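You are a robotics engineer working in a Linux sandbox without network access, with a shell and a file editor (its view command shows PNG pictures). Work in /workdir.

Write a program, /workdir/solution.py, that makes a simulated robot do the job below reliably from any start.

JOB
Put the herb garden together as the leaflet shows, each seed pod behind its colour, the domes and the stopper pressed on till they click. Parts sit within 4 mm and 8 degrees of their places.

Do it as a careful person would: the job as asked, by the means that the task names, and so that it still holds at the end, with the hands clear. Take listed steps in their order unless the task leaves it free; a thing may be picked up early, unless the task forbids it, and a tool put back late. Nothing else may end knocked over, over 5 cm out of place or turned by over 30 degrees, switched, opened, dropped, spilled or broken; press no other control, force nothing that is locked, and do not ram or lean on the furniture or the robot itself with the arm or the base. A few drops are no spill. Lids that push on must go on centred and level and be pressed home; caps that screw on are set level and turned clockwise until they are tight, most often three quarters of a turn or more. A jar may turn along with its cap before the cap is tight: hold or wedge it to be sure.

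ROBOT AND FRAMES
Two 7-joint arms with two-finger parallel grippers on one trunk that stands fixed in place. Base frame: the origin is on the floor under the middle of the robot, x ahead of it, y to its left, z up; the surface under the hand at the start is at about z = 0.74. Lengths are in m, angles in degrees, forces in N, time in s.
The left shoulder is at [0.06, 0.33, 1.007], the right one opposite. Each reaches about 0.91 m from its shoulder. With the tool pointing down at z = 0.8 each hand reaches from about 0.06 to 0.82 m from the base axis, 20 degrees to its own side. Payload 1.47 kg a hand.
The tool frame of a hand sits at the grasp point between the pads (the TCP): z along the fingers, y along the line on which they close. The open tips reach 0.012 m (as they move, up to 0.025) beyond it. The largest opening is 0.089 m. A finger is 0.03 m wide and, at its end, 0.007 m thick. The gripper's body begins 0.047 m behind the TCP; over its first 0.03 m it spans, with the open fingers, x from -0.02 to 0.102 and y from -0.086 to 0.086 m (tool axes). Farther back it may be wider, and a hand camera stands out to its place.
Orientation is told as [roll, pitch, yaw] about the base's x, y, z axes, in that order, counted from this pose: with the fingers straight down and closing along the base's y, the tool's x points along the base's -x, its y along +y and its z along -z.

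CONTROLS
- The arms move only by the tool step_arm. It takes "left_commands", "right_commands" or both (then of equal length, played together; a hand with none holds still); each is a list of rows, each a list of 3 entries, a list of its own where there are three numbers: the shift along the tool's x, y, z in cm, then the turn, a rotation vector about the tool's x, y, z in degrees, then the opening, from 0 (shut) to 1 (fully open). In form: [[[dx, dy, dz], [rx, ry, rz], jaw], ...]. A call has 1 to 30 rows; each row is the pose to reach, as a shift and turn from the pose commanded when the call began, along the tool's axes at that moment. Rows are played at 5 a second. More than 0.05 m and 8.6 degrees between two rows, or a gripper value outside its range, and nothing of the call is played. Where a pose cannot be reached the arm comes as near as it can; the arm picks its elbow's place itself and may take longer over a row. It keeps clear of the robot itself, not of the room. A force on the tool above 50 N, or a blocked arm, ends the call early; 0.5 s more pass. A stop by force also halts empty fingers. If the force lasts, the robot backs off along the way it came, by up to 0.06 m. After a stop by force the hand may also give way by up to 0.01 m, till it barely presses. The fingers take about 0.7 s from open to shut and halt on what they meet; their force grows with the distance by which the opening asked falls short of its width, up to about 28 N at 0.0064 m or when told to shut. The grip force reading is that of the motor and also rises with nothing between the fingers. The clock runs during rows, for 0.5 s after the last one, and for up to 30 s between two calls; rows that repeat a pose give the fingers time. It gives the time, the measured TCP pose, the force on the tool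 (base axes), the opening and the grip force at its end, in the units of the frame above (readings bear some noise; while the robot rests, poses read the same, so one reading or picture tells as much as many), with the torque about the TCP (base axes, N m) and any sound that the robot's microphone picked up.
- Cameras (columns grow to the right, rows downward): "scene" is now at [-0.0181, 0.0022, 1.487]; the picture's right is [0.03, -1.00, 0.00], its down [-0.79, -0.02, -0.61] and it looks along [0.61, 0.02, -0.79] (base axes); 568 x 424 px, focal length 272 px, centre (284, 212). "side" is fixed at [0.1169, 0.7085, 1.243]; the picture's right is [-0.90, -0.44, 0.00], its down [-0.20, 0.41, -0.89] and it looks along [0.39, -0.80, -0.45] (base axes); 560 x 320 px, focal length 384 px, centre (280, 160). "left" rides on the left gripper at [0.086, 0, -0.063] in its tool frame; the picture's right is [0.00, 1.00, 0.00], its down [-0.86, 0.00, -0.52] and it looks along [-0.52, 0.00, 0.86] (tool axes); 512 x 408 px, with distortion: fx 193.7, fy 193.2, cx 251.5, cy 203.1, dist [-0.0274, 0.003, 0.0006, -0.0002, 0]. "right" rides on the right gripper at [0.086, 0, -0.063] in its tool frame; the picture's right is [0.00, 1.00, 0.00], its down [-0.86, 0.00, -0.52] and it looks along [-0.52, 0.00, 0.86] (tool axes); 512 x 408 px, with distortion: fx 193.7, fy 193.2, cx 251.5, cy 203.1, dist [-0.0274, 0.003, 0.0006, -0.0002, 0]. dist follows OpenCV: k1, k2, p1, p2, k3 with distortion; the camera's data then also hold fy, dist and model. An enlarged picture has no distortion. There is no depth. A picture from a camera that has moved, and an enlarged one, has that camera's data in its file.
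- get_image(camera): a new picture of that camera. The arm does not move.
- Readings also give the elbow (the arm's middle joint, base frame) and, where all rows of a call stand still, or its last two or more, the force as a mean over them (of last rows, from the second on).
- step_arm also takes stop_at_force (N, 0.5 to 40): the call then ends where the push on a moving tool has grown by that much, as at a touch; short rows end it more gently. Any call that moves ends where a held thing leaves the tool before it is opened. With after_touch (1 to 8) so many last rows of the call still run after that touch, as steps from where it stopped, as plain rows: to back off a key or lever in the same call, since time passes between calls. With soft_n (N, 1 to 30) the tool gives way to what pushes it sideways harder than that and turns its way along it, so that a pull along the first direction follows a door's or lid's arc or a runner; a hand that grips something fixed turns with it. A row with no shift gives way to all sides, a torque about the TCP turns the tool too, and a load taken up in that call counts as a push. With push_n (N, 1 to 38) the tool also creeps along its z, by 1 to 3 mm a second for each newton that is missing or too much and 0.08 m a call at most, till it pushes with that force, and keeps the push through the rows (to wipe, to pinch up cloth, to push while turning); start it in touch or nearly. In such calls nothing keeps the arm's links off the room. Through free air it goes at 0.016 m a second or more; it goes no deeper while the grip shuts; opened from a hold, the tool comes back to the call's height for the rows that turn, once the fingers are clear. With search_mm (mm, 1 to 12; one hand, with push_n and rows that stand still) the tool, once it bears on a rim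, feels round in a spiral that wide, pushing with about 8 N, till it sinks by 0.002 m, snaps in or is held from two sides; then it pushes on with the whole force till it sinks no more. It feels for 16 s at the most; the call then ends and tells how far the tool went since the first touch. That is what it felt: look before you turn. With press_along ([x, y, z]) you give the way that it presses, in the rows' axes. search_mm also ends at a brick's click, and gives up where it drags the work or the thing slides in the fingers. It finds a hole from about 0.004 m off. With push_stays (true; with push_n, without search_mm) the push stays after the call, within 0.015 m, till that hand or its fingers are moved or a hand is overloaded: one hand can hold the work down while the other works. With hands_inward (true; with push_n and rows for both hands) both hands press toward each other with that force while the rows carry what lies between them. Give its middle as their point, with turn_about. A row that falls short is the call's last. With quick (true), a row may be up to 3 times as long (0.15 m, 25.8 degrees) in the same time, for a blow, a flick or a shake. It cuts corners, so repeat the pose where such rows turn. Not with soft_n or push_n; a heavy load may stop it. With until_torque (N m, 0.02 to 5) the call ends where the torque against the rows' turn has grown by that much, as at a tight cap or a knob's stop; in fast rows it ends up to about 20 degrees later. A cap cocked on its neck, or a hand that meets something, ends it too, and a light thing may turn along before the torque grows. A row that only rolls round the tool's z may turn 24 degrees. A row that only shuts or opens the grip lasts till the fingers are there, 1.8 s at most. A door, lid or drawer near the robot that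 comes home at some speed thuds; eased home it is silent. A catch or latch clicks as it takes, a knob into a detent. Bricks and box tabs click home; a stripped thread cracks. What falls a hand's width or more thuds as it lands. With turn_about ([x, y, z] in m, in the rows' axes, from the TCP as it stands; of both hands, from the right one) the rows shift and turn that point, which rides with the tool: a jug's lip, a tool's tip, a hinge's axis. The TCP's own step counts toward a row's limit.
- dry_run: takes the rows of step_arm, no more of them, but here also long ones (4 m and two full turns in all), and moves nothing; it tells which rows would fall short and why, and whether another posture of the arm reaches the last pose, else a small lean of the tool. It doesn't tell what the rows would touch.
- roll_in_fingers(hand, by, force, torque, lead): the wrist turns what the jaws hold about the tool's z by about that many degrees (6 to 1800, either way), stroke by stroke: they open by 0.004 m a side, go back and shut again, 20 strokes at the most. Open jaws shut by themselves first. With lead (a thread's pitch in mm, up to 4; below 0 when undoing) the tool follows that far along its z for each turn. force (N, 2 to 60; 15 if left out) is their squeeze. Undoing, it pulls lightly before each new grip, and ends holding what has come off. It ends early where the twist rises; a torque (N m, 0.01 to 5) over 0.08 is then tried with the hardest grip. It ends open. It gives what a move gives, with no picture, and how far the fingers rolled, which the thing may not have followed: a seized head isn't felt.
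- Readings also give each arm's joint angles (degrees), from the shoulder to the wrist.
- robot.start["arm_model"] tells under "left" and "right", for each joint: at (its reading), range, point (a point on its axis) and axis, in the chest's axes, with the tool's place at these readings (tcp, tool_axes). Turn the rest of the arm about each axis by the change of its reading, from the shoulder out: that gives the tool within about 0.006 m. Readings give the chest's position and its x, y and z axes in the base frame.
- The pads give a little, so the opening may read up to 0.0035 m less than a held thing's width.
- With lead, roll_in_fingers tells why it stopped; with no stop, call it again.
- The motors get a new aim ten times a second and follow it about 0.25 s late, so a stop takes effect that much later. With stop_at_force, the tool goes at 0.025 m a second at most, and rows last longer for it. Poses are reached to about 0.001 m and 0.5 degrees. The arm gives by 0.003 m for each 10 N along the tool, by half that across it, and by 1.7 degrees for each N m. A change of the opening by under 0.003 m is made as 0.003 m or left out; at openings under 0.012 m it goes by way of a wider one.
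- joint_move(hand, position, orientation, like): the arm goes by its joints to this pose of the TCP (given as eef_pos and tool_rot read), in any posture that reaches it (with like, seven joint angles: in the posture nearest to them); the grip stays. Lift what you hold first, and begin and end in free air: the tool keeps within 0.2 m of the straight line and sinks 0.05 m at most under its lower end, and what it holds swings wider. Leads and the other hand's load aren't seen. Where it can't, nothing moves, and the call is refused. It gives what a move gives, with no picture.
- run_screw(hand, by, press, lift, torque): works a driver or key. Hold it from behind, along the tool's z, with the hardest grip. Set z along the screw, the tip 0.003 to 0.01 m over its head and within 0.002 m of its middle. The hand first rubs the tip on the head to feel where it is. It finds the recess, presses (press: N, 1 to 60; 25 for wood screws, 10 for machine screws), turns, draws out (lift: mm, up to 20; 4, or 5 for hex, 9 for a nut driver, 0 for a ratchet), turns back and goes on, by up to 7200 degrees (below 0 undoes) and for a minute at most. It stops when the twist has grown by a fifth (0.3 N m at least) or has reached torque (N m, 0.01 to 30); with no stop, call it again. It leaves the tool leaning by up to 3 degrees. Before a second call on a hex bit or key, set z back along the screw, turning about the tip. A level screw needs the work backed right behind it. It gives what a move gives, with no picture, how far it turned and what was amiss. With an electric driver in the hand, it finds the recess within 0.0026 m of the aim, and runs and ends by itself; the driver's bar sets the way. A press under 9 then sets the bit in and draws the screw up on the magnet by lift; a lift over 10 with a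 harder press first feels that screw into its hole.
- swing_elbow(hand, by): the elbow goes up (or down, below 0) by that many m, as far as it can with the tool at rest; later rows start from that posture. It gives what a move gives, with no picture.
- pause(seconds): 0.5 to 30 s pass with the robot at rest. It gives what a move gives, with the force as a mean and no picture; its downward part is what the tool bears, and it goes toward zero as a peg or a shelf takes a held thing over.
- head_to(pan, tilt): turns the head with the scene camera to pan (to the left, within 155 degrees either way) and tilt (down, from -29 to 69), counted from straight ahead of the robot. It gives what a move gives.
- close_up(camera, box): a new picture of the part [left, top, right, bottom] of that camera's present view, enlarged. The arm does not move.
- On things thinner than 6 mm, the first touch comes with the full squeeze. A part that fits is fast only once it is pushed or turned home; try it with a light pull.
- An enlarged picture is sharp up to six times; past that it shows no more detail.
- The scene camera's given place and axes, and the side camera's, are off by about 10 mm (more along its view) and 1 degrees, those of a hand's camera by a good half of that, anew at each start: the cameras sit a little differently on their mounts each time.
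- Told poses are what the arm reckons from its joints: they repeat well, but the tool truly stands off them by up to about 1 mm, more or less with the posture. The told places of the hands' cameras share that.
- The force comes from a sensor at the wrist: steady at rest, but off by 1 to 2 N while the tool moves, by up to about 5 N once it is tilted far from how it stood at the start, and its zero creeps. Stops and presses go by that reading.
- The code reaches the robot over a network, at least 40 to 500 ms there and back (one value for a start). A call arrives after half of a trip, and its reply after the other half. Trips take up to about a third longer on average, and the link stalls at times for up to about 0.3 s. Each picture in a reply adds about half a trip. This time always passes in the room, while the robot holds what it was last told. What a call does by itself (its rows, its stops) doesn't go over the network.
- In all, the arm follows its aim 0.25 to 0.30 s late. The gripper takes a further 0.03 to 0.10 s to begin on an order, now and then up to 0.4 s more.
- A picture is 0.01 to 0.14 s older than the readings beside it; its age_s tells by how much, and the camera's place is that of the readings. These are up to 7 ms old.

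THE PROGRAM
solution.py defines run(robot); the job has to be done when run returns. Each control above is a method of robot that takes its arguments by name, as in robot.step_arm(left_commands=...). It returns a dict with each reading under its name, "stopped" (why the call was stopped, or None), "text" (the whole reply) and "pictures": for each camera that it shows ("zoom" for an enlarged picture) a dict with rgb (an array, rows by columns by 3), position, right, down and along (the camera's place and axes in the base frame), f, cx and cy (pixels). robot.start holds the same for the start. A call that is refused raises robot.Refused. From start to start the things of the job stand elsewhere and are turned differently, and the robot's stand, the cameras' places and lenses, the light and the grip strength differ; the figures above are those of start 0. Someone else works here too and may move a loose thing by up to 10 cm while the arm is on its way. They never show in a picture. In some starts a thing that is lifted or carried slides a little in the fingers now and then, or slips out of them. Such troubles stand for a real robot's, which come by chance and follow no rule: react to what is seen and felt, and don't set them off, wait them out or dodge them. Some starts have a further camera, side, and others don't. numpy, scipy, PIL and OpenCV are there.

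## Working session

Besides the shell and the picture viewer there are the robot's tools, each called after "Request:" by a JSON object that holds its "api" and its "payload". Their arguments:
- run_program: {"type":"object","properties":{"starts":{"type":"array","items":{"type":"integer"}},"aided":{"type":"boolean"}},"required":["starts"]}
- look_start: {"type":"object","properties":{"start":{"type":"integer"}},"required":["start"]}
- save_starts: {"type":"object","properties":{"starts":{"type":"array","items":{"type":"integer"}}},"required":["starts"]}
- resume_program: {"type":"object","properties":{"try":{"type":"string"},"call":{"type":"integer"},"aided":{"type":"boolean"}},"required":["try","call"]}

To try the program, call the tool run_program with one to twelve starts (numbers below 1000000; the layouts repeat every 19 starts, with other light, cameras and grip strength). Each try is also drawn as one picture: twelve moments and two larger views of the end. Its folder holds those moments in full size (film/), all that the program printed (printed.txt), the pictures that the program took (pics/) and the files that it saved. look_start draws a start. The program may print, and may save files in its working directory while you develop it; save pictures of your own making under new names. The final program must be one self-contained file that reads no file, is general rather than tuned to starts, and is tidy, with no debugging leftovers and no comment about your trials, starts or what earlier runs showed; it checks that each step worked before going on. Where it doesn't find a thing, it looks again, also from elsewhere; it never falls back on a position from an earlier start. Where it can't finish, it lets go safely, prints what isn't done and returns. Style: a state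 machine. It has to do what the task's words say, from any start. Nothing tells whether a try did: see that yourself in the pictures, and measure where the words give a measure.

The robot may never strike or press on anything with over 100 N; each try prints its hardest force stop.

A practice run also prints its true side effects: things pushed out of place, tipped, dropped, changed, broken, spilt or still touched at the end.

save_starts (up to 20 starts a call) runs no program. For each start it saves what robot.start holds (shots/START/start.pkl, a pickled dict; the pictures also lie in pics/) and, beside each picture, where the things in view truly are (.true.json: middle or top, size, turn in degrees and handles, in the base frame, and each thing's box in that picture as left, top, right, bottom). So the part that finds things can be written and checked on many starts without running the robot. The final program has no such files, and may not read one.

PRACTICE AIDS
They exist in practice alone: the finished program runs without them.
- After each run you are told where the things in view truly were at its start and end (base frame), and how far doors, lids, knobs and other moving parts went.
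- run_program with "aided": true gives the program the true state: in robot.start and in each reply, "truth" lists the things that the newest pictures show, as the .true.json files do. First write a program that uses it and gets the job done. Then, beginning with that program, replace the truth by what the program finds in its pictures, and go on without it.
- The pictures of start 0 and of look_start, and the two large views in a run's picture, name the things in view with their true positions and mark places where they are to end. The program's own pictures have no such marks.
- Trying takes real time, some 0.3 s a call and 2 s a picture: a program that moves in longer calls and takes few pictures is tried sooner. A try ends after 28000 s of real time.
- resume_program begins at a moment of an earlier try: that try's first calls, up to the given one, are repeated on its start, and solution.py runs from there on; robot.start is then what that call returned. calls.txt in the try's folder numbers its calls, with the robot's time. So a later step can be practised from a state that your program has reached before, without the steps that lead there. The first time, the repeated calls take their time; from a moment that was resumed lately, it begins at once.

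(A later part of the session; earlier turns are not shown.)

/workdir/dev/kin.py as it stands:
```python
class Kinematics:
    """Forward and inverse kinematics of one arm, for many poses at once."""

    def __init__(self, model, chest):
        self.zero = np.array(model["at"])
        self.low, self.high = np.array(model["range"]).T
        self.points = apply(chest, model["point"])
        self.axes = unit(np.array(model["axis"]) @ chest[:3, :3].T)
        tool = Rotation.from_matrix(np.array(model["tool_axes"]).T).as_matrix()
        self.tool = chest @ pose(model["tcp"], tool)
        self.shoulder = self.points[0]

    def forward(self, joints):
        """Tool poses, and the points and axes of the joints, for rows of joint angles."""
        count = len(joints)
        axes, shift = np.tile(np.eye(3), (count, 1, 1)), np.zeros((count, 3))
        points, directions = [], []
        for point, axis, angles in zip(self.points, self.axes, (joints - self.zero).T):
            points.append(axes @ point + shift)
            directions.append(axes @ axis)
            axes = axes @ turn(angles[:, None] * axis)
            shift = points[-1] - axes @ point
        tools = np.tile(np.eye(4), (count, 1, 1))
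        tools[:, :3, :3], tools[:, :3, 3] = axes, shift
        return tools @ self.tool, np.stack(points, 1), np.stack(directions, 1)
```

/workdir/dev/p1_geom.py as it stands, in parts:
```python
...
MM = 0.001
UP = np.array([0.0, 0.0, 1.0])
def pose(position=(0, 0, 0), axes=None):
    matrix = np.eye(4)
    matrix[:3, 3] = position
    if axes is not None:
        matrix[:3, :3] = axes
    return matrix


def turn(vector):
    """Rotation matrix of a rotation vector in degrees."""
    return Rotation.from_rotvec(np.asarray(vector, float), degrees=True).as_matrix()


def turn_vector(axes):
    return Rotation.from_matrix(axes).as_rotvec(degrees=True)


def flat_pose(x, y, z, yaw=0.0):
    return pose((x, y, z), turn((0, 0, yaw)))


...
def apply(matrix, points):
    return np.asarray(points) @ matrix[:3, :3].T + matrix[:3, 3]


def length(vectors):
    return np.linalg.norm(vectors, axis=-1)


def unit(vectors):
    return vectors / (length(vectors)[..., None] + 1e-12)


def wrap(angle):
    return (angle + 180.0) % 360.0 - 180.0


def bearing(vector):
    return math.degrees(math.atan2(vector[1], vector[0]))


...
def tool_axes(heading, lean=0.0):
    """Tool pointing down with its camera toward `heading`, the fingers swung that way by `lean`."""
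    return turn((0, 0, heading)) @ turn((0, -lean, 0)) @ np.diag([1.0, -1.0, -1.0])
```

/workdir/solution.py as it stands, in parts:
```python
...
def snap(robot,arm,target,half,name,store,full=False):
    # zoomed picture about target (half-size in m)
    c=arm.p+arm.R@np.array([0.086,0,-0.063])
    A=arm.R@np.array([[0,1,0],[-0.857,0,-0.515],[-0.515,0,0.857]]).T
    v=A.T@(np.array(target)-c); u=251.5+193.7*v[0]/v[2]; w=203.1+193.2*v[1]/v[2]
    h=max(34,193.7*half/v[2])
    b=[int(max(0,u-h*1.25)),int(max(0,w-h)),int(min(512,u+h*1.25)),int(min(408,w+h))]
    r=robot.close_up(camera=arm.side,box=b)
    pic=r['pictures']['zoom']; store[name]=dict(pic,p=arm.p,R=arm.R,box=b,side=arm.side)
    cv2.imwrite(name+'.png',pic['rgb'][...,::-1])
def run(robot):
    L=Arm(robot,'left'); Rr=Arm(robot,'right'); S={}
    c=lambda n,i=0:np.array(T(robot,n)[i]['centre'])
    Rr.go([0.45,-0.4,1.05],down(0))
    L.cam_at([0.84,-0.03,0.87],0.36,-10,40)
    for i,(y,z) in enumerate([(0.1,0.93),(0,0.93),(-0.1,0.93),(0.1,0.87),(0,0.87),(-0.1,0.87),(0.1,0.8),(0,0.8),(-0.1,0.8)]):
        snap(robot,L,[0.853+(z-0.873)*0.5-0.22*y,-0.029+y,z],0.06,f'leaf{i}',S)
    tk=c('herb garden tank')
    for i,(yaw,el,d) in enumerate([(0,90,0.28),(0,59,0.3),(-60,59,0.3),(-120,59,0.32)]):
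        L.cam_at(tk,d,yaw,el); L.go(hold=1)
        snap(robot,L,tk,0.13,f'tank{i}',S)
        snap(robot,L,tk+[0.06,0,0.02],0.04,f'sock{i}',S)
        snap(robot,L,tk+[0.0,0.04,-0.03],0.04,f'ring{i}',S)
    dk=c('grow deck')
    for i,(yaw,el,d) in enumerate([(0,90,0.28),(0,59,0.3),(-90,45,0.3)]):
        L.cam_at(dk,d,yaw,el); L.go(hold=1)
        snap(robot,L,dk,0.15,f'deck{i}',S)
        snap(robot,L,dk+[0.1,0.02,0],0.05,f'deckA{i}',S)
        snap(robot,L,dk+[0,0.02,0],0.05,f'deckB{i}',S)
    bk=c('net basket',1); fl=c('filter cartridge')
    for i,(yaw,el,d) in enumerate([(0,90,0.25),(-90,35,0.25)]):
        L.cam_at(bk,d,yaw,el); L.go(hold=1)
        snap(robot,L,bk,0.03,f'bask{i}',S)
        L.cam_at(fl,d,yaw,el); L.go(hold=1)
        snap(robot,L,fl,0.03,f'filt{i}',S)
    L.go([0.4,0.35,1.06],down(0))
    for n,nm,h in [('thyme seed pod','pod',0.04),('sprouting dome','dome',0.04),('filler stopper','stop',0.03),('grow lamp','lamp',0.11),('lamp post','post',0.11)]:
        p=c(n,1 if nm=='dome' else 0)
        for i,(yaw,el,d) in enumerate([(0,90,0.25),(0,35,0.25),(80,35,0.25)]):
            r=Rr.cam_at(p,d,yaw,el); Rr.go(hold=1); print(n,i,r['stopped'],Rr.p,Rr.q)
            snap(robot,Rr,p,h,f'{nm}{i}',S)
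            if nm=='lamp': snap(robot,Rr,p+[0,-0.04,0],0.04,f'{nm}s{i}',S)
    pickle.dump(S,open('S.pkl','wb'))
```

View /workdir/pics/m.png

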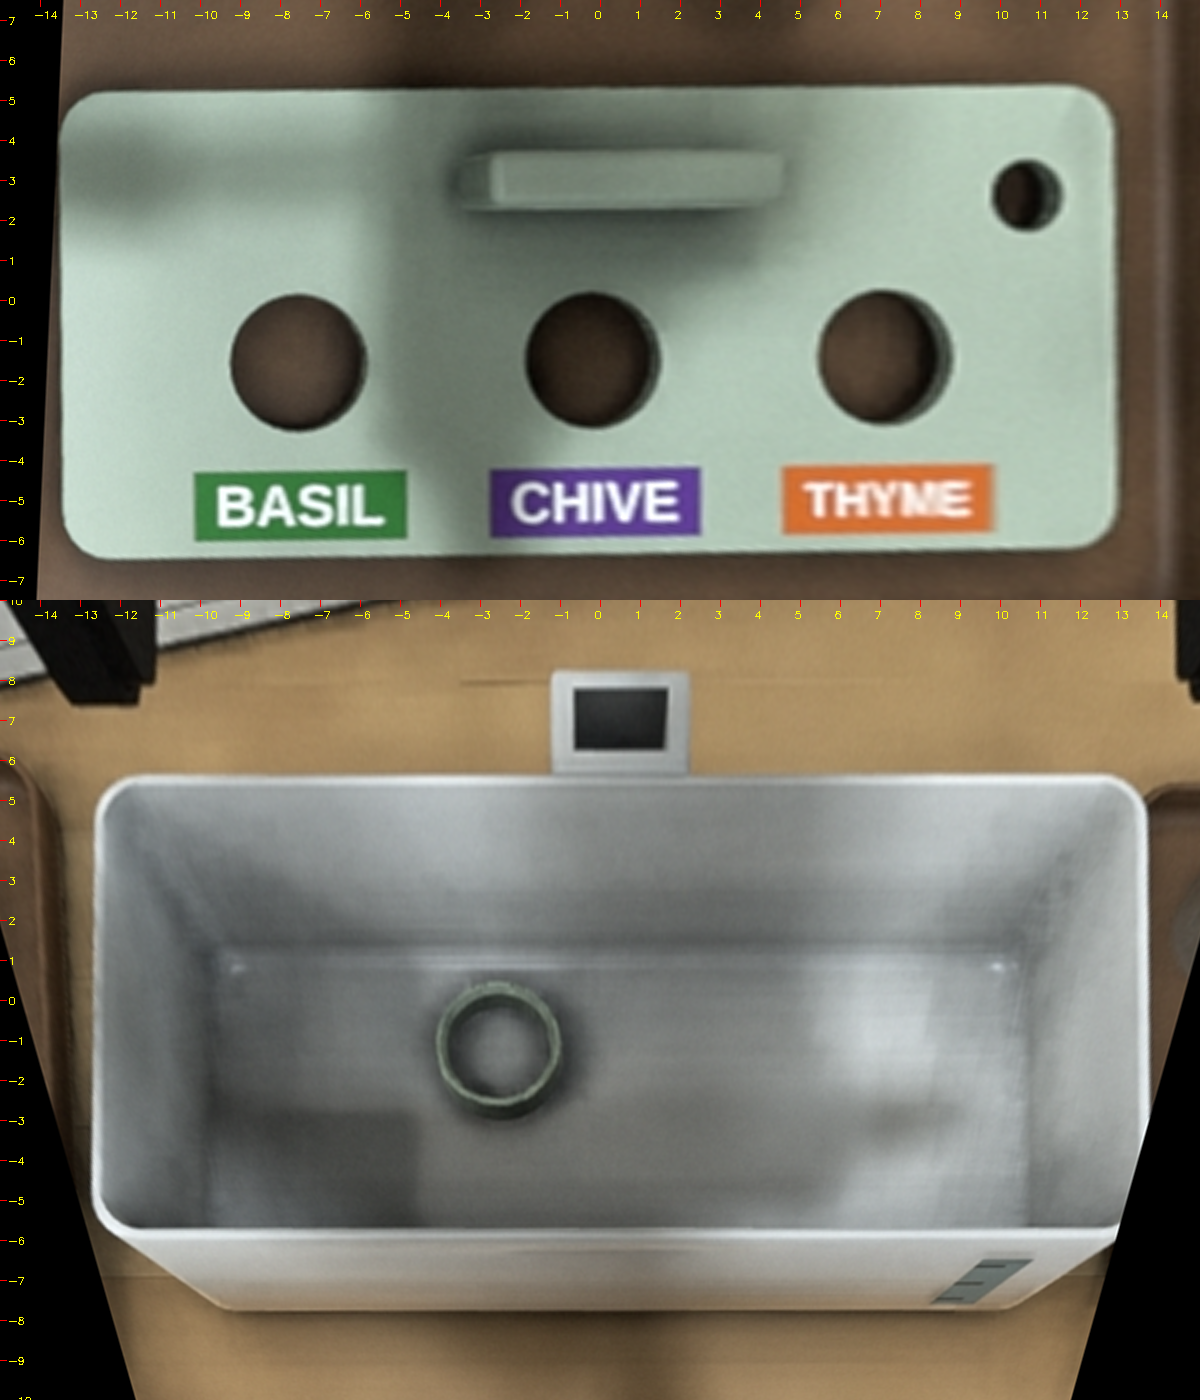

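```bash
cd /workdir; cat >> dev/kin.py <<'E'

    def inverse(self, targets):
        """Elbow-up joint angles for tool poses, and how much room (0 to 1) each leaves the arm."""
        targets = np.asarray(targets)
        free = [0, 1, 3, 4, 5, 6]
        spin = self.axes[0, 2]
        wrist = targets[:, :3, 3] - 0.25 * targets[:, :3, 2] - self.shoulder
        swing = np.degrees(np.arctan2(wrist[:, 1], wrist[:, 0]))
        heading = np.degrees(np.arctan2(targets[:, 0, 1], -targets[:, 1, 1]))
        joints = np.tile([0.0, 15.0, 0.0, 95.0, 0.0, 70.0, 0.0], (len(targets), 1))
        joints[:, 0], joints[:, 6] = spin * swing, spin * wrap(swing - heading)
        for _ in range(25):
            tools, points, directions = self.forward(joints)
            twist = turn_vector(targets[:, :3, :3] @ tools[:, :3, :3].transpose(0, 2, 1))
            error = np.hstack([targets[:, :3, 3] - tools[:, :3, 3], 0.3 * np.radians(twist)])
            lever = np.cross(directions, tools[:, None, :3, 3] - points)
            jacobian = np.concatenate([lever, 0.3 * directions], 2)[:, free]
            normal = jacobian @ jacobian.transpose(0, 2, 1) + 1e-4 * np.eye(6)
            step = np.degrees(np.linalg.solve(normal, jacobian @ error[..., None])[..., 0])
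            joints[:, free] += step / np.maximum(1, np.abs(step).max(1, keepdims=True) / 20)
            joints[:, 3] = np.maximum(joints[:, 3], self.STRAIGHT_ELBOW + 5)
        joints[:, 6] = wrap(joints[:, 6])
        room = np.minimum.reduce([
            (np.minimum(joints - self.low, self.high - joints).min(1) - 12) / 40,
            (joints[:, 3] - self.STRAIGHT_ELBOW - 18) / 35,
            (joints[:, 5] - 12) / 25])
        return joints, np.where(length(error) < 0.002, np.minimum(room, 1.0), -1.0)
E
sed -i 's/    """Forward and inverse kinematics of one arm, for many poses at once."""/&\n\n    STRAIGHT_ELBOW = 23.0/' dev/kin.py
cat > dev/arm0.py <<'E'

import pickle, time
CAM=pose((0.0862,0,-0.0638),np.array([[0,-0.85593,-0.51709],[1,0,0],[0,-0.51709,0.85593]]))
class Arm0:
    def __init__(s,robot,side):
        s.robot=robot; s.side=side; s.take(robot.start); s.jaw=1.0
        d=robot.start; s.K=Kinematics(d['arm_model'][side],pose(d['chest position'],np.array(d['chest axes']).T))
    def take(s,r):
        s.r=r; s.T=pose(r[s.side+'_eef_pos'],Rotation.from_euler('xyz',r[s.side+'_tool_rot'],degrees=True).as_matrix()@np.diag([-1,1,-1.])); s.q=np.array(r[s.side+'_joint angles'])
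        s.F=np.array(r[s.side+'_force']); s.w=r[s.side+'_grip_width']; s.g=r[s.side+'_grip_force']
    def go(s,T=None,jaw=None,v=0.04,w=8.0,hold=0,**kw):
        T=s.T if T is None else T
        if jaw is not None: s.jaw=jaw
        for it in range(4):
            D=inverse(s.T)@T; d=D[:3,3]; rv=turn_vector(D[:3,:3])
            n=int(max(1,np.ceil(np.linalg.norm(d)/v),np.ceil(np.linalg.norm(rv)/w)))
            rows=[[list(map(float,d*100*k/n)),list(map(float,rv*k/n)),s.jaw] for k in range(1,min(n,30)+1)]
            rows+=[rows[-1]]*min(hold,30-len(rows))
            r=s.robot.step_arm(**{s.side+'_commands':rows},**kw); s.take(r)
            if n<=30 or r['stopped']: break
        return r
    def jump(s,T):
        q,room=s.K.inverse([T])
        rot=Rotation.from_matrix(T[:3,:3]@np.diag([-1,1,-1.])).as_euler('xyz',degrees=True)
        r=s.robot.joint_move(hand=s.side,position=T[:3,3].tolist(),orientation=rot.tolist(),like=q[0].tolist()); s.take(r); s.plan=(q[0].round(),room.round(2))
        return r
    def view_pose(s,target,dist,heading,lean,off=0):
        R=tool_axes(heading,lean); C=R@CAM[:3,:3]
        al=C@np.array([0,-math.sin(math.radians(off)),math.cos(math.radians(off))])
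        return pose(np.array(target)-dist*al-R@CAM[:3,3],R)
    def snap(s,target,half,name,store):
        v=apply(inverse(s.T@CAM),target); u=251.5+193.7*v[0]/v[2]; w=203.1+193.2*v[1]/v[2]
        h=max(34,193.7*half/v[2])
        b=[int(max(0,u-h*1.25)),int(max(0,w-h)),int(min(512,u+h*1.25)),int(min(408,w+h))]
        r=s.robot.close_up(camera=s.side,box=b)
        pic=r['pictures']['zoom']; store[name]=dict(pic,T=s.T,box=b,side=s.side,w=s.w,truth=r.get('truth'),keys=list(r))
def TR(robot,name): return [t for t in robot.start['truth'] if t['name']==name]
E
cat dev/p1_geom.py dev/kin.py dev/arm0.py > solution.py; cat >> solution.py <<'E'
def run(robot):
    np.set_printoptions(precision=4,suppress=True,linewidth=200)
    L=Arm0(robot,'left'); Rr=Arm0(robot,'right'); S={}
    c=lambda n,i=0:np.array(TR(robot,n)[i]['centre'])
    def rep(a,T,r,t0):
        D=inverse(T)@a.T; print(a.side,r['time_s'],r['stopped'],(D[:3,3]*1000).round(1),turn_vector(D[:3,:3]).round(2),a.q,a.K.inverse([T])[0].round(),round(time.time()-t0,1))
    for a,y in ((Rr,-0.45),(L,0.42)):
        T=pose((0.42,y,1.05),tool_axes(0)); t0=time.time(); r=a.jump(T); rep(a,T,r,t0)
    print(r['text'])
    def tour(a,p,views,snaps,tag):
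        b=bearing(p-a.K.shoulder)
        for i,(h,lean,d,off) in enumerate(views):
            T=a.view_pose(p,d,b+h,lean,off); t0=time.time()
            if a.K.inverse([T])[1][0]<0: print('skip',tag,i); continue
            r=a.go(T,hold=1); rep(a,T,r,t0)
            for n,q,half in snaps: a.snap(q,half,f'{n}_{a.side[0]}{i}',S)
    dk=c('grow deck'); tk=c('herb garden tank')
    V=[(0,31,0.24,0),(-90,0,0.26,10),(-45,0,0.26,25),(0,0,0.26,0),(90,0,0.26,10),(90,35,0.24,0),(45,50,0.24,10)]
    tour(L,dk,V,[('deck',dk,0.14),('deckB',dk+[0,0.02,0],0.05),('deckA',dk+[0.1,0.02,0],0.04)],'deck')
    bk=c('net basket',1); fl=c('filter cartridge')
    V2=[(0,31,0.2,0),(0,-10,0.2,0),(-70,-15,0.2,-10)]
    tour(L,bk,V2,[('bask',bk,0.03)],'bask')
    tour(L,fl,V2,[('filt',fl,0.03)],'filt')
    L.go(pose((0.42,0.42,1.05),tool_axes(0)))
    tour(Rr,tk,V,[('tank',tk,0.14),('sock',tk+[0.06,0,0.02],0.04),('ring',tk+[0.0,0.04,-0.03],0.04)],'tank')
    V3=[(0,31,0.2,0),(0,-15,0.2,-8),(-80,-15,0.2,-8),(80,-15,0.2,-8)]
    for n,nm,h in [('thyme seed pod','pod',0.04),('sprouting dome','dome',0.04),('filler stopper','stop',0.03),('grow lamp','lamp',0.11),('lamp post','post',0.11)]:
        p=c(n,1 if nm=='dome' else 0)
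        tour(Rr,p,V3,[(nm,p,h)]+([('sleeve',p+[0,-0.04,0],0.04)] if nm=='lamp' else []),nm)
    Rr.go(pose((0.45,-0.1,1.05),tool_axes(0)))
    for j in (1,0.7,0.45,0.2,0):
        r=Rr.go(jaw=j,hold=1); print(j,Rr.w,Rr.g,r['time_s'])
        r=robot.close_up(camera='right',box=[0,0,512,408]); S[f'fing{j}']=dict(r['pictures']['zoom'],T=Rr.T,w=Rr.w,side='right')
        r=robot.close_up(camera='right',box=[130,170,380,370]); S[f'fingz{j}']=dict(r['pictures']['zoom'],T=Rr.T,w=Rr.w,side='right')
    L.go(L.view_pose([0.45,-0.1,1.08],0.3,0,-5,0)@pose()) if 0 else None
    pickle.dump(S,open('S.pkl','wb'))
E
```

```text
(no output)
```

Request:
{"api": "run_program", "payload": {"starts": [0], "aided": true}}

```text
start 0: the program ran to its end; ended at 127 s after 108 calls; force stops 0; side effects: none; picture: runs/005_start0/film.png
truly, at the start (base frame, m): herb garden tank middle [0.582, -0.07, 0.775], turned -90.0 degrees; filter cartridge middle [0.623, 0.33, 0.77], turned -87.0 degrees; grow deck middle [0.519, 0.191, 0.76], turned 3.0 degrees; net basket middle [0.396, 0.317, 0.766], turned -87.0 degrees; basil seed pod middle [0.388, -0.4, 0.772], turned -91.0 degrees; net basket middle [0.472, 0.321, 0.766], turned -87.0 degrees; chive seed pod middle [0.389, -0.275, 0.772], turned -91.0 degrees; net basket middle [0.548, 0.326, 0.766], turned -87.0 degrees; thyme seed pod middle [0.388, -0.337, 0.772], turned -91.0 degrees; lamp post middle [0.509, -0.484, 0.752], turned -91.0 degrees; grow lamp middle [0.54, -0.393, 0.761], turned 179.0 degrees; sprouting dome middle [0.633, -0.275, 0.761], turned -91.0 degrees; sprouting dome middle [0.556, -0.274, 0.761], turned -91.0 degrees; sprouting dome middle [0.466, -0.273, 0.761], turned -91.0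 degrees; filler stopper middle [0.457, -0.429, 0.755], turned -91.0 degrees; brown parts tray middle [0.51, -0.372, 0.747], turned -91.0 degrees
truly, at the end (base frame, m): herb garden tank middle [0.582, -0.07, 0.775], turned -90.0 degrees; filter cartridge middle [0.623, 0.33, 0.77], turned -87.0 degrees; grow deck middle [0.519, 0.191, 0.76], turned 3.0 degrees; net basket middle [0.396, 0.317, 0.766], turned -87.0 degrees; basil seed pod middle [0.388, -0.4, 0.772], turned -91.0 degrees; net basket middle [0.472, 0.321, 0.766], turned -87.0 degrees; chive seed pod middle [0.389, -0.275, 0.772], turned -91.0 degrees; net basket middle [0.548, 0.326, 0.766], turned -87.0 degrees; thyme seed pod middle [0.388, -0.337, 0.772], turned -91.0 degrees; lamp post middle [0.509, -0.484, 0.752], turned -91.0 degrees; grow lamp middle [0.54, -0.393, 0.761], turned 179.0 degrees; sprouting dome middle [0.633, -0.275, 0.761], turned -91.0 degrees; sprouting dome middle [0.556, -0.274, 0.761], turned -91.0 degrees; sprouting dome middle [0.466, -0.273, 0.761], turned -91.0 degrees; filler stopper middle [0.457, -0.429, 0.755], turned -91.0 degrees; brown parts tray middle [0.516, 0.246, 0.747], turned -87.0 degrees
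0.   85.   34.   77. -120.]] 1.2
right 56.5 None [-0.8 -0.2  0.1] [-0.43 -0.1   0.11] [-75.5  45.1  81.1 138.3  11.5  17.2 -86.4] [[   2.    9.    0.  132.   74.   48. -127.]] 1.3
skip pod 0
right 60.2 None [0.4 0.3 0.3] [ 0.06 -0.1  -0.13] [-111.5  -19.4  107.3  127.7   19.5   63.5  -16. ] [[ -1.   6.   0. 129.  -0.  60.  -0.]] 2.1
right 63.5 None [ 0.4 -0.7 -0.7] [ 0.04 -0.   -0.23] [-93.5 -26.   72.8 143.5  43.1  62.4  30. ] [[-18.  -8.   0. 146.  17.  50.  50.]] 1.9
right 68.5 None [0.4 0.2 0.2] [-0.11  0.   -0.03] [-51.1 -20.6  67.6 146.6   7.3  48.3 -69.9] [[ 16.  -8.   0. 146. -17.  50. -51.]] 3.1
skip dome 0
right 71.5 None [-0.3 -0.1  1. ] [ 0.13 -0.1  -0.26] [-136.7  -51.7  124.9   82.    37.7   83.   -22.4] [[ 6. 37.  0. 84. -0. 74. -0.]] 2.0
right 74.7 None [-0.2 -0.3 -1.1] [0.03 0.1  0.13] [-129.6  -45.1  110.7  107.    56.8   75.9   32.9] [[ -6.  21.   0. 111.  17.  55.  57.]] 2.0
right 80.0 None [ 0.4 -0.3  0.3] [ 0.08 -0.1  -0.07] [-115.7  -31.9  128.8  111.    12.5   54.   -77.9] [[ 18.  21.   0. 111. -17.  55. -57.]] 3.3
skip stop 0
right 83.6 None [-0.3 -0.3 -0.1] [0.12 0.1  0.09] [-138.8  -41.5  114.5  108.6   36.7   73.3  -26.3] [[-14.  21.   0. 111.  -0.  63.  -0.]] 2.2
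right 86.6 None [ 0.7  0.4 -0. ] [0.15 0.1  0.19] [-133.   -41.6   96.7  127.2   57.7   72.4   25.4] [[-28.   8.   0. 131.  18.  49.  53.]] 1.9
right 91.9 None [ 0.7 -0.3  0.4] [ 0.15 -0.1  -0.2 ] [-110.5  -22.6  109.3  131.4   10.3   47.6  -74.4] [[  0.   8.   0. 131. -18.  49. -53.]] 3.6
skip lamp 0
right 94.9 None [ 0.2 -0.3  0. ] [-0.02  0.2  -0.08] [-146.   -51.4  120.5   86.9   39.7   82.2  -24.3] [[-7. 34.  0. 89. -0. 72. -0.]] 2.0
right 98.3 None [ 0.   0.3 -0.5] [ 0.06 -0.    0.21] [-139.8  -46.3  106.5  110.4   58.7   77.    30.8] [[-20.  19.   0. 114.  17.  54.  57.]] 2.1
right 103.7 None [-0.3 -0.6 -0.1] [ 0.35  0.1  -0.18] [-123.   -32.5  122.2  114.4   16.4   53.8  -80.7] [[  5.  19.   0. 114. -17.  54. -57.]] 3.5
skip post 0
right 107.5 None [ 0.8  0.4 -0.5] [ 0.09  0.3  -0.03] [-155.   -51.8  118.7   90.2   41.4   80.9  -25.8] [[-19.  33.   0.  92.  -0.  69.  -0.]] 2.4
right 110.7 None [-0.6  0.3 -0.3] [0.22 0.3  0.06] [-148.9  -48.3  104.5  113.1   61.2   77.    28.6] [[-31.  18.   0. 117.  18.  52.  56.]] 2.1
right 115.9 None [ 0.  -0.7 -0.2] [ 0.39 -0.   -0.42] [-131.1  -34.   119.5  116.6   19.3   52.7  -82.5] [[ -6.  18.   0. 117. -18.  52. -56.]] 3.4
1 0.0889 0.1 120.0
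0.7 0.0619 0.1 121.8
0.45 0.04 0.0 123.3
0.2 0.0179 0.0 124.9
0 0.0 23.1 126.7
```

```bash
cd /workdir; cat runs/005_start0/printed.txt | head -60 | cut -c1-190
```

```text
right 3.5 None [ 0.6 -0.3 -0.3] [0.  0.  0.1] [-17.4 -19.3  -0.8 122.7  -0.3  76.6 -18. ] [[-18. -19.   0. 123.   0.  77. -18.]] 2.4
left 6.9 None [-0.5 -0.3  0.4] [ 0.2 -0.  -0.1] [-12.  -21.1  -1.6 124.3  -0.8  76.8 -13.2] [[-14. -21.   0. 124.   0.  77. -14.]] 2.1
time_s: 6.9
left_eef_pos: [0.4195, 0.4203, 1.0496]
left_tool_rot: [-0.2, 0.0, -179.9]
left_force: [-0.2, 0.0, -0.1]
left_moment: [0.0, -0.01, 0.01]
left_grip_width: 0.0889
left_grip_force: 0.1
left_joint angles: [-12.0, -21.1, -1.6, 124.3, -0.8, 76.8, -13.2]
left_elbow: [0.0042, 0.3202, 1.299]
right_eef_pos: [0.4205, -0.4496, 1.0503]
right_tool_rot: [0.0, 0.0, -179.9]
right_force: [0.0, -0.3, 0.0]
right_moment: [0.06, 0.01, 0.01]
right_grip_width: 0.0889
right_grip_force: 0.1
right_joint angles: [-17.3, -19.3, -0.9, 122.7, -0.3, 76.6, -18.1]
right_elbow: [0.015, -0.317, 1.3011]
chest position: [0.0, 0.0001, 1.0072]
chest axes: [[1.0, 0.0, 0.0], [0.0, 1.0, 0.0], [0.0, 0.0, 1.0]]
head pan, tilt: [1.5, 52.4]
skip deck 0
left 10.5 None [ 1.6 -0.5 -1.1] [-0.2  -0.    0.14] [ 10.3   3.7   7.8 117.1  -0.5  59.4 -88.6] [[ 18.   4.   0. 118.   0.  59. -89.]] 2.5
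left 13.0 None [-0.8 -0.7  0. ] [ 0.    0.5  -0.06] [  6.6  -5.    4.5 124.7   0.8  60.  -51.1] [[ 11.  -5.   0. 124.   0.  60. -50.]] 1.3
left 15.6 None [-0.3 -0.3  0.8] [-0.   -0.3  -0.06] [ 11.2  13.8   6.1 108.   -1.7  58.6   1.2] [[ 17.  14.   0. 108.   0.  58.  -0.]] 1.4
left 19.4 None [-0.1 -0.3 -0.7] [-0.3   0.2   0.04] [ 15.9   3.2   0.2 118.   -0.3  58.5  89.3] [[ 16.   4.   0. 118.   0.  59.  89.]] 2.1
left 21.7 None [-0.6  0.1 -0.3] [0.08 0.   0.03] [ 31.5  15.7   6.  112.1 -36.4  70.6 128.7] [[ 37.  15.   0. 112. -35.  70. 128.]] 1.4
left 24.3 None [-0.8 -0.4 -0.2] [-0.26 -0.2   0.22] [ 37.8  -3.6  11.5 149.4 -72.9  50.4 134.9] [[ 50.  -3.   0. 149. -73.  51. 135.]] 1.4
skip bask 0
left 27.5 None [-0.4 -1.2 -0.4] [-0.25  0.   -0.26] [ 26.5  11.2 -26.5 119.8   5.7  60.2  -4.4] [[  1.  10.   0. 120.   0.  60.  -0.]] 1.7
left 30.3 None [ 0.5  0.1 -0.3] [ 0.44 -0.4   0.13] [ 30.5  11.2 -15.9 125.9 -12.7  52.3 -48.2] [[ 15.  11.   0. 126. -16.  53. -46.]] 1.7
skip filt 0
left 33.1 None [ 0.3 -2.1  1.3] [-0.5  -0.2  -0.01] [ 16.2  41.1 -24.3  76.   15.9  76.6  -9.2] [[-0. 38.  0. 77.  0. 75.  0.]] 1.7
left 35.9 None [ 0.8  0.8 -1. ] [ 0.25 -0.2  -0.2 ] [ 23.4  37.  -16.4  87.1  -3.9  64.5 -58.3] [[ 11.  36.   0.  87. -14.  66. -53.]] 1.7
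skip tank 0
right 42.5 None [-0.7  0.6  0.2] [ 0.    0.1  -0.04] [  7.   24.   23.3  89.6 -10.1  68.5  95.7] [[26. 23.  0. 90.  0. 68. 89.]] 1.9
right 45.1 None [-0.6  0.6 -0.2] [ 0.1   0.1  -0.04] [ 3.3 15.8 31.2 99.1 -8.8 67.4 55.4] [[31. 14.  0. 99.  0. 67. 49.]] 1.3
right 47.7 None [0.4 0.6 0.8] [-0.1  -0.1   0.06] [  3.1  38.5  34.8  74.8 -21.9  73.4  11.8] [[26. 34.  0. 76.  0. 71. -0.]] 1.3
right 51.5 None [-0.  -0.6 -0.9] [-0.1   0.   -0.04] [-14.3  33.   54.8  88.6 -27.8  72.8 -72.1] [[ 27.  23.   0.  90.   0.  68. -89.]] 2.0
right 54.0 None [0.2 0.3 0.8] [0.26 0.3  0.05] [-33.6  51.2  63.   86.1  -9.5  70.3 -93.4] [[   9.   33.    0.   85.   34.   77. -120.]] 1.2
right 56.5 None [-0.8 -0.2  0.1] [-0.43 -0.1   0.11] [-75.5  45.1  81.1 138.3  11.5  17.2 -86.4] [[   2.    9.    0.  132.   74.   48. -127.]] 1.3
skip pod 0
right 60.2 None [0.4 0.3 0.3] [ 0.06 -0.1  -0.13] [-111.5  -19.4  107.3  127.7   19.5   63.5  -16. ] [[ -1.   6.   0. 129.  -0.  60.  -0.]] 2.1
right 63.5 None [ 0.4 -0.7 -0.7] [ 0.04 -0.   -0.23] [-93.5 -26.   72.8 143.5  43.1  62.4  30. ] [[-18.  -8.   0. 146.  17.  50.  50.]] 1.9
right 68.5 None [0.4 0.2 0.2] [-0.11  0.   -0.03] [-51.1 -20.6  67.6 146.6   7.3  48.3 -69.9] [[ 16.  -8.   0. 146. -17.  50. -51.]] 3.1
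skip dome 0
right 71.5 None [-0.3 -0.1  1. ] [ 0.13 -0.1  -0.26] [-136.7  -51.7  124.9   82.    37.7   83.   -22.4] [[ 6. 37.  0. 84. -0. 74. -0.]] 2.0
right 74.7 None [-0.2 -0.3 -1.1] [0.03 0.1  0.13] [-129.6  -45.1  110.7  107.    56.8   75.9   32.9] [[ -6.  21.   0. 111.  17.  55.  57.]] 2.0
right 80.0 None [ 0.4 -0.3  0.3] [ 0.08 -0.1  -0.07] [-115.7  -31.9  128.8  111.    12.5   54.   -77.9] [[ 18.  21.   0. 111. -17.  55. -57.]] 3.3
skip stop 0
right 83.6 None [-0.3 -0.3 -0.1] [0.12 0.1  0.09] [-138.8  -41.5  114.5  108.6   36.7   73.3  -26.3] [[-14.  21.   0. 111.  -0.  63.  -0.]] 2.2
right 86.6 None [ 0.7  0.4 -0. ] [0.15 0.1  0.19] [-133.   -41.6   96.7  127.2   57.7   72.4   25.4] [[-28.   8.   0. 131.  18.  49.  53.]] 1.9
right 91.9 None [ 0.7 -0.3  0.4] [ 0.15 -0.1  -0.2 ] [-110.5  -22.6  109.3  131.4   10.3   47.6  -74.4] [[  0.   8.   0. 131. -18.  49. -53.]] 3.6
skip lamp 0
right 94.9 None [ 0.2 -0.3  0. ] [-0.02  0.2  -0.08] [-146.   -51.4  120.5   86.9   39.7   82.2  -24.3] [[-7. 34.  0. 89. -0. 72. -0.]] 2.0
right 98.3 None [ 0.   0.3 -0.5] [ 0.06 -0.    0.21] [-139.8  -46.3  106.5  110.4   58.7   77.    30.8] [[-20.  19.   0. 114.  17.  54.  57.]] 2.1
right 103.7 None [-0.3 -0.6 -0.1] [ 0.35  0.1  -0.18] [-123.   -32.5  122.2  114.4   16.4   53.8  -80.7] [[  5.  19.   0. 114. -17.  54. -57.]] 3.5
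skip post 0
right 107.5 None [ 0.8  0.4 -0.5] [ 0.09  0.3  -0.03] [-155.   -51.8  118.7   90.2   41.4   80.9  -25.8] [[-19.  33.   0.  92.  -0.  69.  -0.]] 2.4
```

View /workdir/runs/005_start0/film.png

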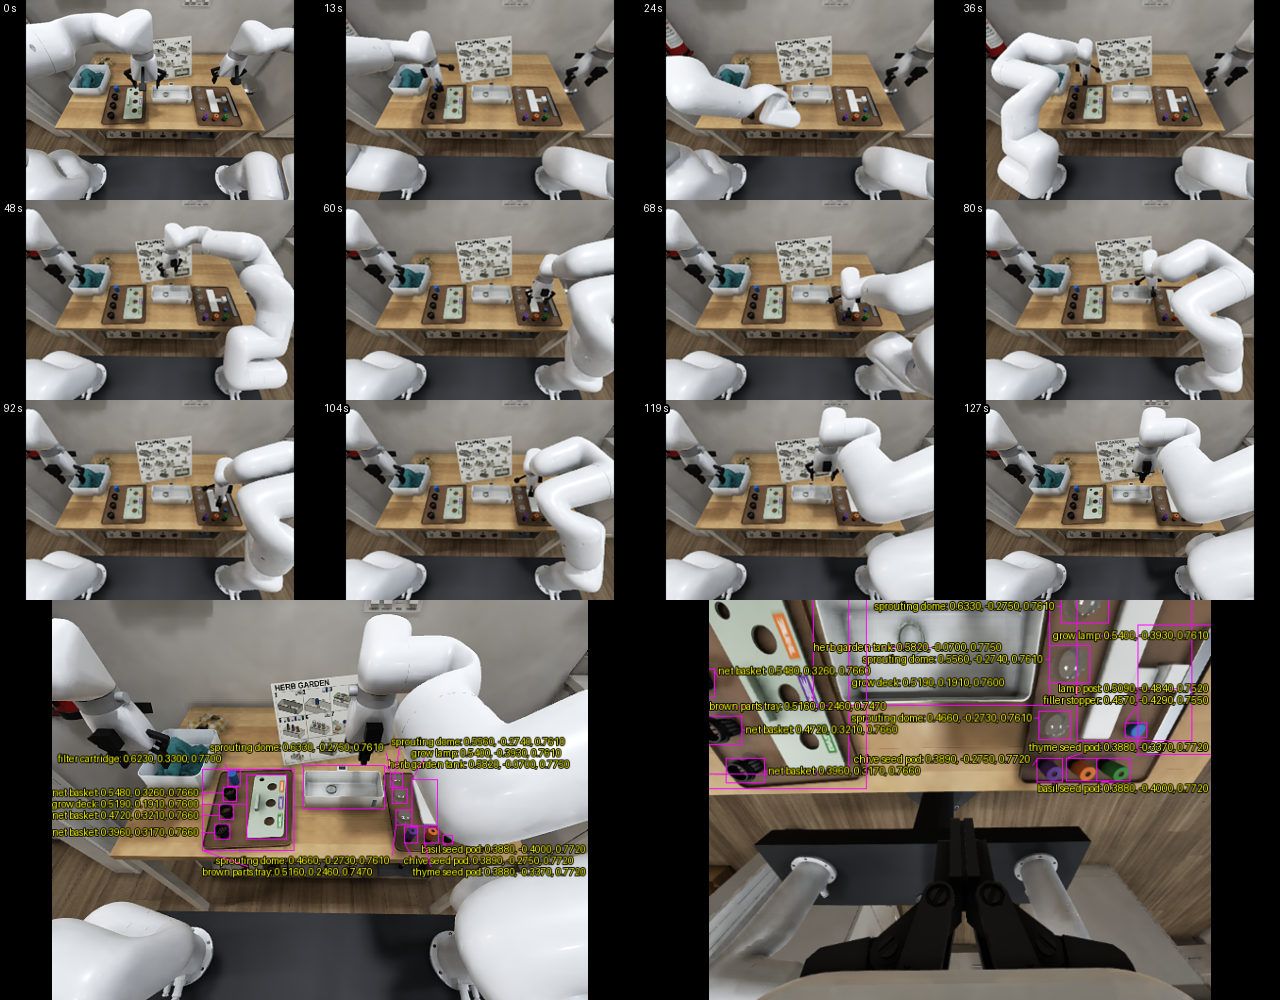

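```bash
cd /workdir; cat > dev/p2_shape.py <<'E'
# ----------------------------------------------------------------------------------------------
# Shapes and views
# ----------------------------------------------------------------------------------------------


class Solid:
    """A profile of (offset, height) points swept round a rectangle; all sizes in millimetres.

    With no rectangle the solid is a turned body.  `marks` tells which of the profile's corners
    show as an edge wherever they are in sight; the others show only as part of the outline.
    """

    def __init__(self, profile, half=(0, 0), at=(0, 0), marks=None, closed=False):
        offset, height = np.array(profile, float).T
        steps = 10 if half == (0, 0) else 4 if offset.max() > 3 else 1
        ring, outward = [], []
        for quarter, sign in enumerate([(1, 1), (-1, 1), (-1, -1), (1, -1)]):
            for angle in (quarter + np.arange(steps + (half != (0, 0))) / steps) * math.pi / 2:
                ring.append(np.multiply(sign, half) + at)
                outward.append((math.cos(angle), math.sin(angle)))
        plan = np.array(ring) + offset[:, None, None] * np.array(outward)
        self.grid = MM * np.dstack([plan, np.repeat(height[:, None], len(ring), 1)])
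        self.marks = range(len(profile)) if marks is None else marks
        self.closed = closed


class Shape:
    """The faces and edges of a set of solids, and of lines printed on or cut into them."""

    def __init__(self, solids, lines=(), clear=False):
        self.clear = clear
        triangles, edges = [], []
        for solid in solids:
            grid = solid.grid
            if solid.closed:
                rings = np.concatenate([grid, grid[:1]])
            else:
                ends = grid[[0, -1]].mean(1, keepdims=True).repeat(grid.shape[1], 1)
                rings = np.concatenate([ends[:1], grid, ends[1:]])
            a, d = rings[:-1], rings[1:]
            b, c = np.roll(a, -1, 1), np.roll(d, -1, 1)
            normal = unit(np.cross(c - a, d - b))
            triangles += [np.stack(corners, 2).reshape(-1, 3, 3) for corners in ((a, b, c), (a, c, d))]
            for index, ring in enumerate(grid):
                below = index - 1 if solid.closed else index
                marked = np.full((len(ring), 1), index in solid.marks)
                edges.append(np.hstack([ring, np.roll(ring, -1, 0), normal[below], normal[below + 1], marked]))
            sides = slice(None) if solid.closed else slice(1, -1)
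            upright = [a[sides], d[sides], normal[sides], np.roll(normal[sides], 1, 1)]
            edges.append(np.dstack(upright + [np.zeros(a[sides].shape[:2])]).reshape(-1, 13))
        for line in lines:
            up = np.tile(UP, (len(line), 1))
            edges.append(np.hstack([line, np.roll(line, -1, 0), up, up, np.ones((len(line), 1))]))
        self.triangles = np.concatenate(triangles)
        first, second = (self.triangles[:, k] - self.triangles[:, 0] for k in (1, 2))
        self.triangles = self.triangles[length(np.cross(first, second)) > 1e-10]
        self.edges = np.concatenate(edges)
        self.corners = np.unique(self.triangles.reshape(-1, 3).round(5), axis=0)

    def outline(self, eye, spacing):
        """Points and tangents along the edges that face an eye, in the shape's own frame."""
        start, end, one, other = (self.edges[:, k:k + 3] for k in (0, 3, 6, 9))
        facing = [((eye - start) * normal).sum(1) > 0 for normal in (one, other)]
        marked = (self.edges[:, 12] > 0) & (facing[0] | facing[1] | self.clear)
        shown = marked | (facing[0] != facing[1])
        start, span = start[shown], (end - start)[shown]
        total = np.concatenate([[0], np.cumsum(length(span))])
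        at = np.arange(spacing / 2, total[-1], spacing)
        index = np.searchsorted(total, at) - 1
        tangents = unit(span[index])
        return start[index] + tangents * (at - total[index])[:, None], tangents


def hidden(points, triangles, slack=0.7 * MM):
    """Which points lie behind any of the triangles, all given in a camera's frame."""
    a, b, c = triangles[:, 0], triangles[:, 1], triangles[:, 2]
    normal = np.cross(b - a, c - a)
    front = (normal * a).sum(1) < 0
    a, b, c, normal = a[front], b[front], c[front], normal[front]
    inside = np.ones((len(points), len(a)), bool)
    for first, second in ((a, b), (b, c), (c, a)):
        inside &= points @ np.cross(first, second).T < 0
    share = (normal * a).sum(1) / np.minimum(points @ normal.T, -1e-18)
    return (inside & ((1 - share) * length(points)[:, None] > slack)).any(1)


def circle(x, y, z, radius):
    angles = np.linspace(0, 2 * math.pi, 40, endpoint=False)
    return MM * np.stack([x + radius * np.cos(angles), y + radius * np.sin(angles), z + 0 * angles], 1)


def rectangle(x, y, z, half_x, half_y):
    return MM * np.array([(x + a * half_x, y + b * half_y, z) for a, b in ((1, 1), (-1, 1), (-1, -1), (1, -1))])


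def block(x, y, z, size_x, size_y, size_z, bevel=0.6, marks=(1,)):
    """A box standing at height z, with slightly rounded upright edges."""
    return Solid([(bevel, z), (bevel, z + size_z)], (size_x / 2 - bevel, size_y / 2 - bevel), (x, y), marks)


E
cat > dev/vw0.py <<'E'
class View:
    def __init__(self,pic):
        self.rgb=pic['rgb']; self.f=pic['f']; self.centre=np.array([pic['cx'],pic['cy']])
        self.told=pose(pic['position'],Rotation.from_matrix(np.array([pic['right'],pic['down'],pic['along']]).T).as_matrix())
        self.side=pic['side']; self.T=pic['T']; self.w=pic['w']
        self.img=cv2.GaussianBlur(pic['rgb'].astype(np.float32),(0,0),0.8)
    def project(self,P): return self.centre+self.f*P[...,:2]/P[...,2:]
def visible(view,cam,shape,T,px=6):
    M=inverse(cam)@T; eye=inverse(M)[:3,3]
    P,Tn=shape.outline(eye,px*M[2,3]/view.f)
    Pc=apply(M,P); uv=view.project(Pc); h,w=view.rgb.shape[:2]
    ok=(uv[:,0]>4)&(uv[:,0]<w-5)&(uv[:,1]>4)&(uv[:,1]<h-5)
    P,Tn,Pc,uv=P[ok],Tn[ok],Pc[ok],uv[ok]
    if not shape.clear:
        ok=~hidden(Pc,apply(M,shape.triangles)); P,Tn,Pc,uv=P[ok],Tn[ok],Pc[ok],uv[ok]
    t=unit(view.project(apply(M,P+1e-4*Tn))-uv)
    return P,uv,np.stack([-t[:,1],t[:,0]],1)
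def profiles(view,uv,n,reach):
    d=np.arange(-reach-1,reach+1.01,0.5); t=np.stack([n[:,1],-n[:,0]],1)
    acc=0
    for s in (-2,0,2):
        xy=(uv[:,None]+s*t[:,None]+d[None,:,None]*n[:,None]).astype(np.float32)
        acc=acc+cv2.remap(view.img,xy[...,0],xy[...,1],cv2.INTER_LINEAR,borderMode=cv2.BORDER_REPLICATE)/3
    return d[2:-2],length(acc[:,4:]-acc[:,:-4])/2
def overlay(view,cam,shape,T,sc=1):
    P,uv,n=visible(view,cam,shape,T,5); im=cv2.resize(view.rgb,None,fx=sc,fy=sc,interpolation=cv2.INTER_CUBIC)
    for u,v in uv: cv2.circle(im,(int(((u+.5)*sc-.5)*16),int(((v+.5)*sc-.5)*16)),12,(255,0,0),-1,cv2.LINE_AA,4)
    return im
def sheet(ims,cols,name):
    h=max(i.shape[0] for i in ims); w=max(i.shape[1] for i in ims)
    M=np.zeros(((len(ims)+cols-1)//cols*h,cols*w,3),np.uint8)
    for k,i in enumerate(ims): M[k//cols*h:k//cols*h+i.shape[0],k%cols*w:k%cols*w+i.shape[1]]=i
    cv2.imwrite(name,M[...,::-1])
E
cat dev/p1_geom.py dev/p2_shape.py dev/vw0.py > dev/lib0.py
cat > dev/meas.py <<'E'
from lib0 import *
import pickle, sys
from scipy.optimize import least_squares
np.set_printoptions(precision=2,suppress=True,linewidth=170)
S=pickle.load(open('/workdir/runs/005_start0/S.pkl','rb'))
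def mount(m): return pose(np.array(m[:3])*MM,turn(m[3:6]))
def measure(build,dims,keys,xyz,mnt,free_mount,reaches,fixed=(),per_view=0.4,zfree=False):
    """build(dict)->Shape ; joint fit of dims, pose, mount, with small per-pose offsets"""
    views=[View(S[k]) for k in keys]; names=[n for n in dims if n not in fixed]
    grp=sorted(set(k.split('_')[1] for k in keys)); gi=[grp.index(k.split('_')[1]) for k in keys]
    x=np.concatenate([[dims[n] for n in names],xyz,mnt,np.zeros(6*len(grp))]); nd=len(names); x0=x.copy()
    def un(x):
        D=dict(dims); D.update(zip(names,x[:nd])); p=x[nd:nd+4]
        return D,flat_pose(p[0]*MM,p[1]*MM,p[2]*MM,p[3]),[v.told@mount(x[nd+4:nd+10])@mount(x[nd+10+6*g:nd+16+6*g]) for v,g in zip(views,gi)]
    for reach in reaches:
        D,T,cams=un(x); sh=build(D); obs=[]
        dsh=[]
        for n in names:
            D2=dict(D); D2[n]+=0.01; dsh.append((build(D2).edges[:,:6]-sh.edges[:,:6])/0.01)
        for v,c in zip(views,cams):
            P,uv,n=visible(v,c,sh,T); 
            if len(P)==0: obs.append(None); continue
            rr=max(2,reach*MM*v.f/length(c[:3,3]-T[:3,3]))
            d,E=profiles(v,uv,n,rr); E2=E*np.exp(-0.5*(d/rr)**2); k=E2.argmax(1); i=np.arange(len(k))
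            for _ in range(3):
                k=np.clip(k,1,len(d)-2); k=k+(E[i,k+1]>E[i,k])-(E[i,k-1]>E[i,k])
            ok=(k>0)&(k<len(d)-1); k=np.clip(k,1,len(d)-2); ok&=E[i,k]>2
            a,b,cc=E[i,k-1],E[i,k],E[i,k+1]; off=d[k]+0.5*np.clip(0.5*(a-cc)/np.minimum(a-2*b+cc,-1e-6),-1,1)
            # owner edge of each point
            s,e=sh.edges[:,:3],sh.edges[:,3:6]; sp=e-s
            tt=np.clip(((P[:,None]-s)*sp).sum(2)/((sp*sp).sum(1)+1e-18),0,1); j=length(P[:,None]-s-tt[...,None]*sp).argmin(1); tt=tt[i,j][:,None]
            dP=np.stack([ds[j,:3]*(1-tt)+ds[j,3:]*tt for ds in dsh],2) if nd else np.zeros((len(P),3,0))
            obs.append((P[ok],dP[ok],n[ok],(uv+off[:,None]*n)[ok],np.minimum(1,b[ok]/8)))
        xd=x[:nd].copy()
        def res(x,pri=True):
            D,T,cams=un(x); r=[]
            for v,c,o in zip(views,cams,obs):
                if o is None: continue
                r.append(((v.project(apply(inverse(c)@T,o[0]+o[1]@(x[:nd]-xd)))-o[3])*o[2]).sum(1)*o[4])
            if not pri: return r
            r=np.concatenate(r); r=np.sign(r)*np.sqrt(np.log1p((r/0.7)**2))*0.7/2
            return np.concatenate([r,(x[:nd]-x0[:nd])/5,(x[nd:nd+4]-x0[nd:nd+4])/[20,20,3 if zfree else 0.01,10],(x[nd+4:nd+10]-x0[nd+4:nd+10])/([6,6,6,1,1,1] if free_mount else 0.001),(x[nd+10:].reshape(-1,6)/[per_view,per_view,per_view,0.05,0.05,0.05]).ravel()])
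        x=least_squares(res,x,max_nfev=12,x_scale=1.0).x
    D,T,cams=un(x); print({k:round(float(v),2) for k,v in D.items()}); print('pose',x[nd:nd+4],'mount',x[nd+4:nd+10]); print('per view',x[nd+10:].reshape(-1,6)[:,:3].ravel()); print('med res',np.array([np.median(abs(r)) for r in res(x,False)]))
    return [overlay(v,c,build(D),T) for v,c in zip(views,cams)],x[nd+4:nd+10]
E
cat > dev/m1.py <<'E'
from meas import *
def deck(d):
    z=d['z']
    return Shape([Solid([(d['R'],z-4),(d['R'],z)],(d['a']-d['R'],d['b']-d['R']),marks=(1,)),block(0,d['hy'],z,d['hl'],d['hw'],d['hh'],1.5)],
      [circle(k*d['pitch'],d['y'],z,d['r']) for k in(-1,0,1)]+[circle(d['fx'],d['fy'],z,d['fr'])]+[rectangle(k*d['pitch'],d['ly'],z,d['la'],d['lb']) for k in(-1,0,1)])
keys=[k for k in S if k.startswith('deck')]
ims,m=measure(deck,dict(z=12,R=12,a=135,b=59,hy=37,hl=70,hw=14,hh=20,pitch=75,y=-9,r=17.2,fx=112,fy=31,fr=9,ly=-45.5,la=27,lb=8.7),keys,[519,191,744,3],[5,0,-6,0,0,0],True,[8,6,4,3,2,1,1,0.7],fixed=('z',),zfree=True)
sheet([ims[i] for i in (0,1,2,6,7,8,15,16,17)],3,'/workdir/pics/m.png')
E
cd dev; time python3 m1.py
```

```text
{'z': 12.0, 'R': 11.56, 'a': 134.25, 'b': 58.9, 'hy': 35.09, 'hl': 69.84, 'hw': 11.72, 'hh': 17.26, 'pitch': 74.89, 'y': -9.89, 'r': 17.54, 'fx': 111.78, 'fy': 31.06, 'fr': 9.37, 'ly': -45.78, 'la': 27.08, 'lb': 8.74}
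pose [517.9  191.49 744.94   3.83] mount [ 5.58 -2.02 -5.1  -0.53  0.2  -0.24]
per view [-0.06 -0.02 -0.03 -0.08  0.01  0.11 -0.18  0.12  0.03 -0.14 -0.11  0.11  0.   -0.17 -0.1   0.46  0.16 -0.11]
med res [0.26 0.22 0.14 0.24 0.17 0.13 0.18 0.24 0.19 0.32 0.37 0.16 0.17 0.22 0.13 0.38 0.44 0.19]
real	0m11.794s
user	0m20.052s
sys	0m0.439s
```

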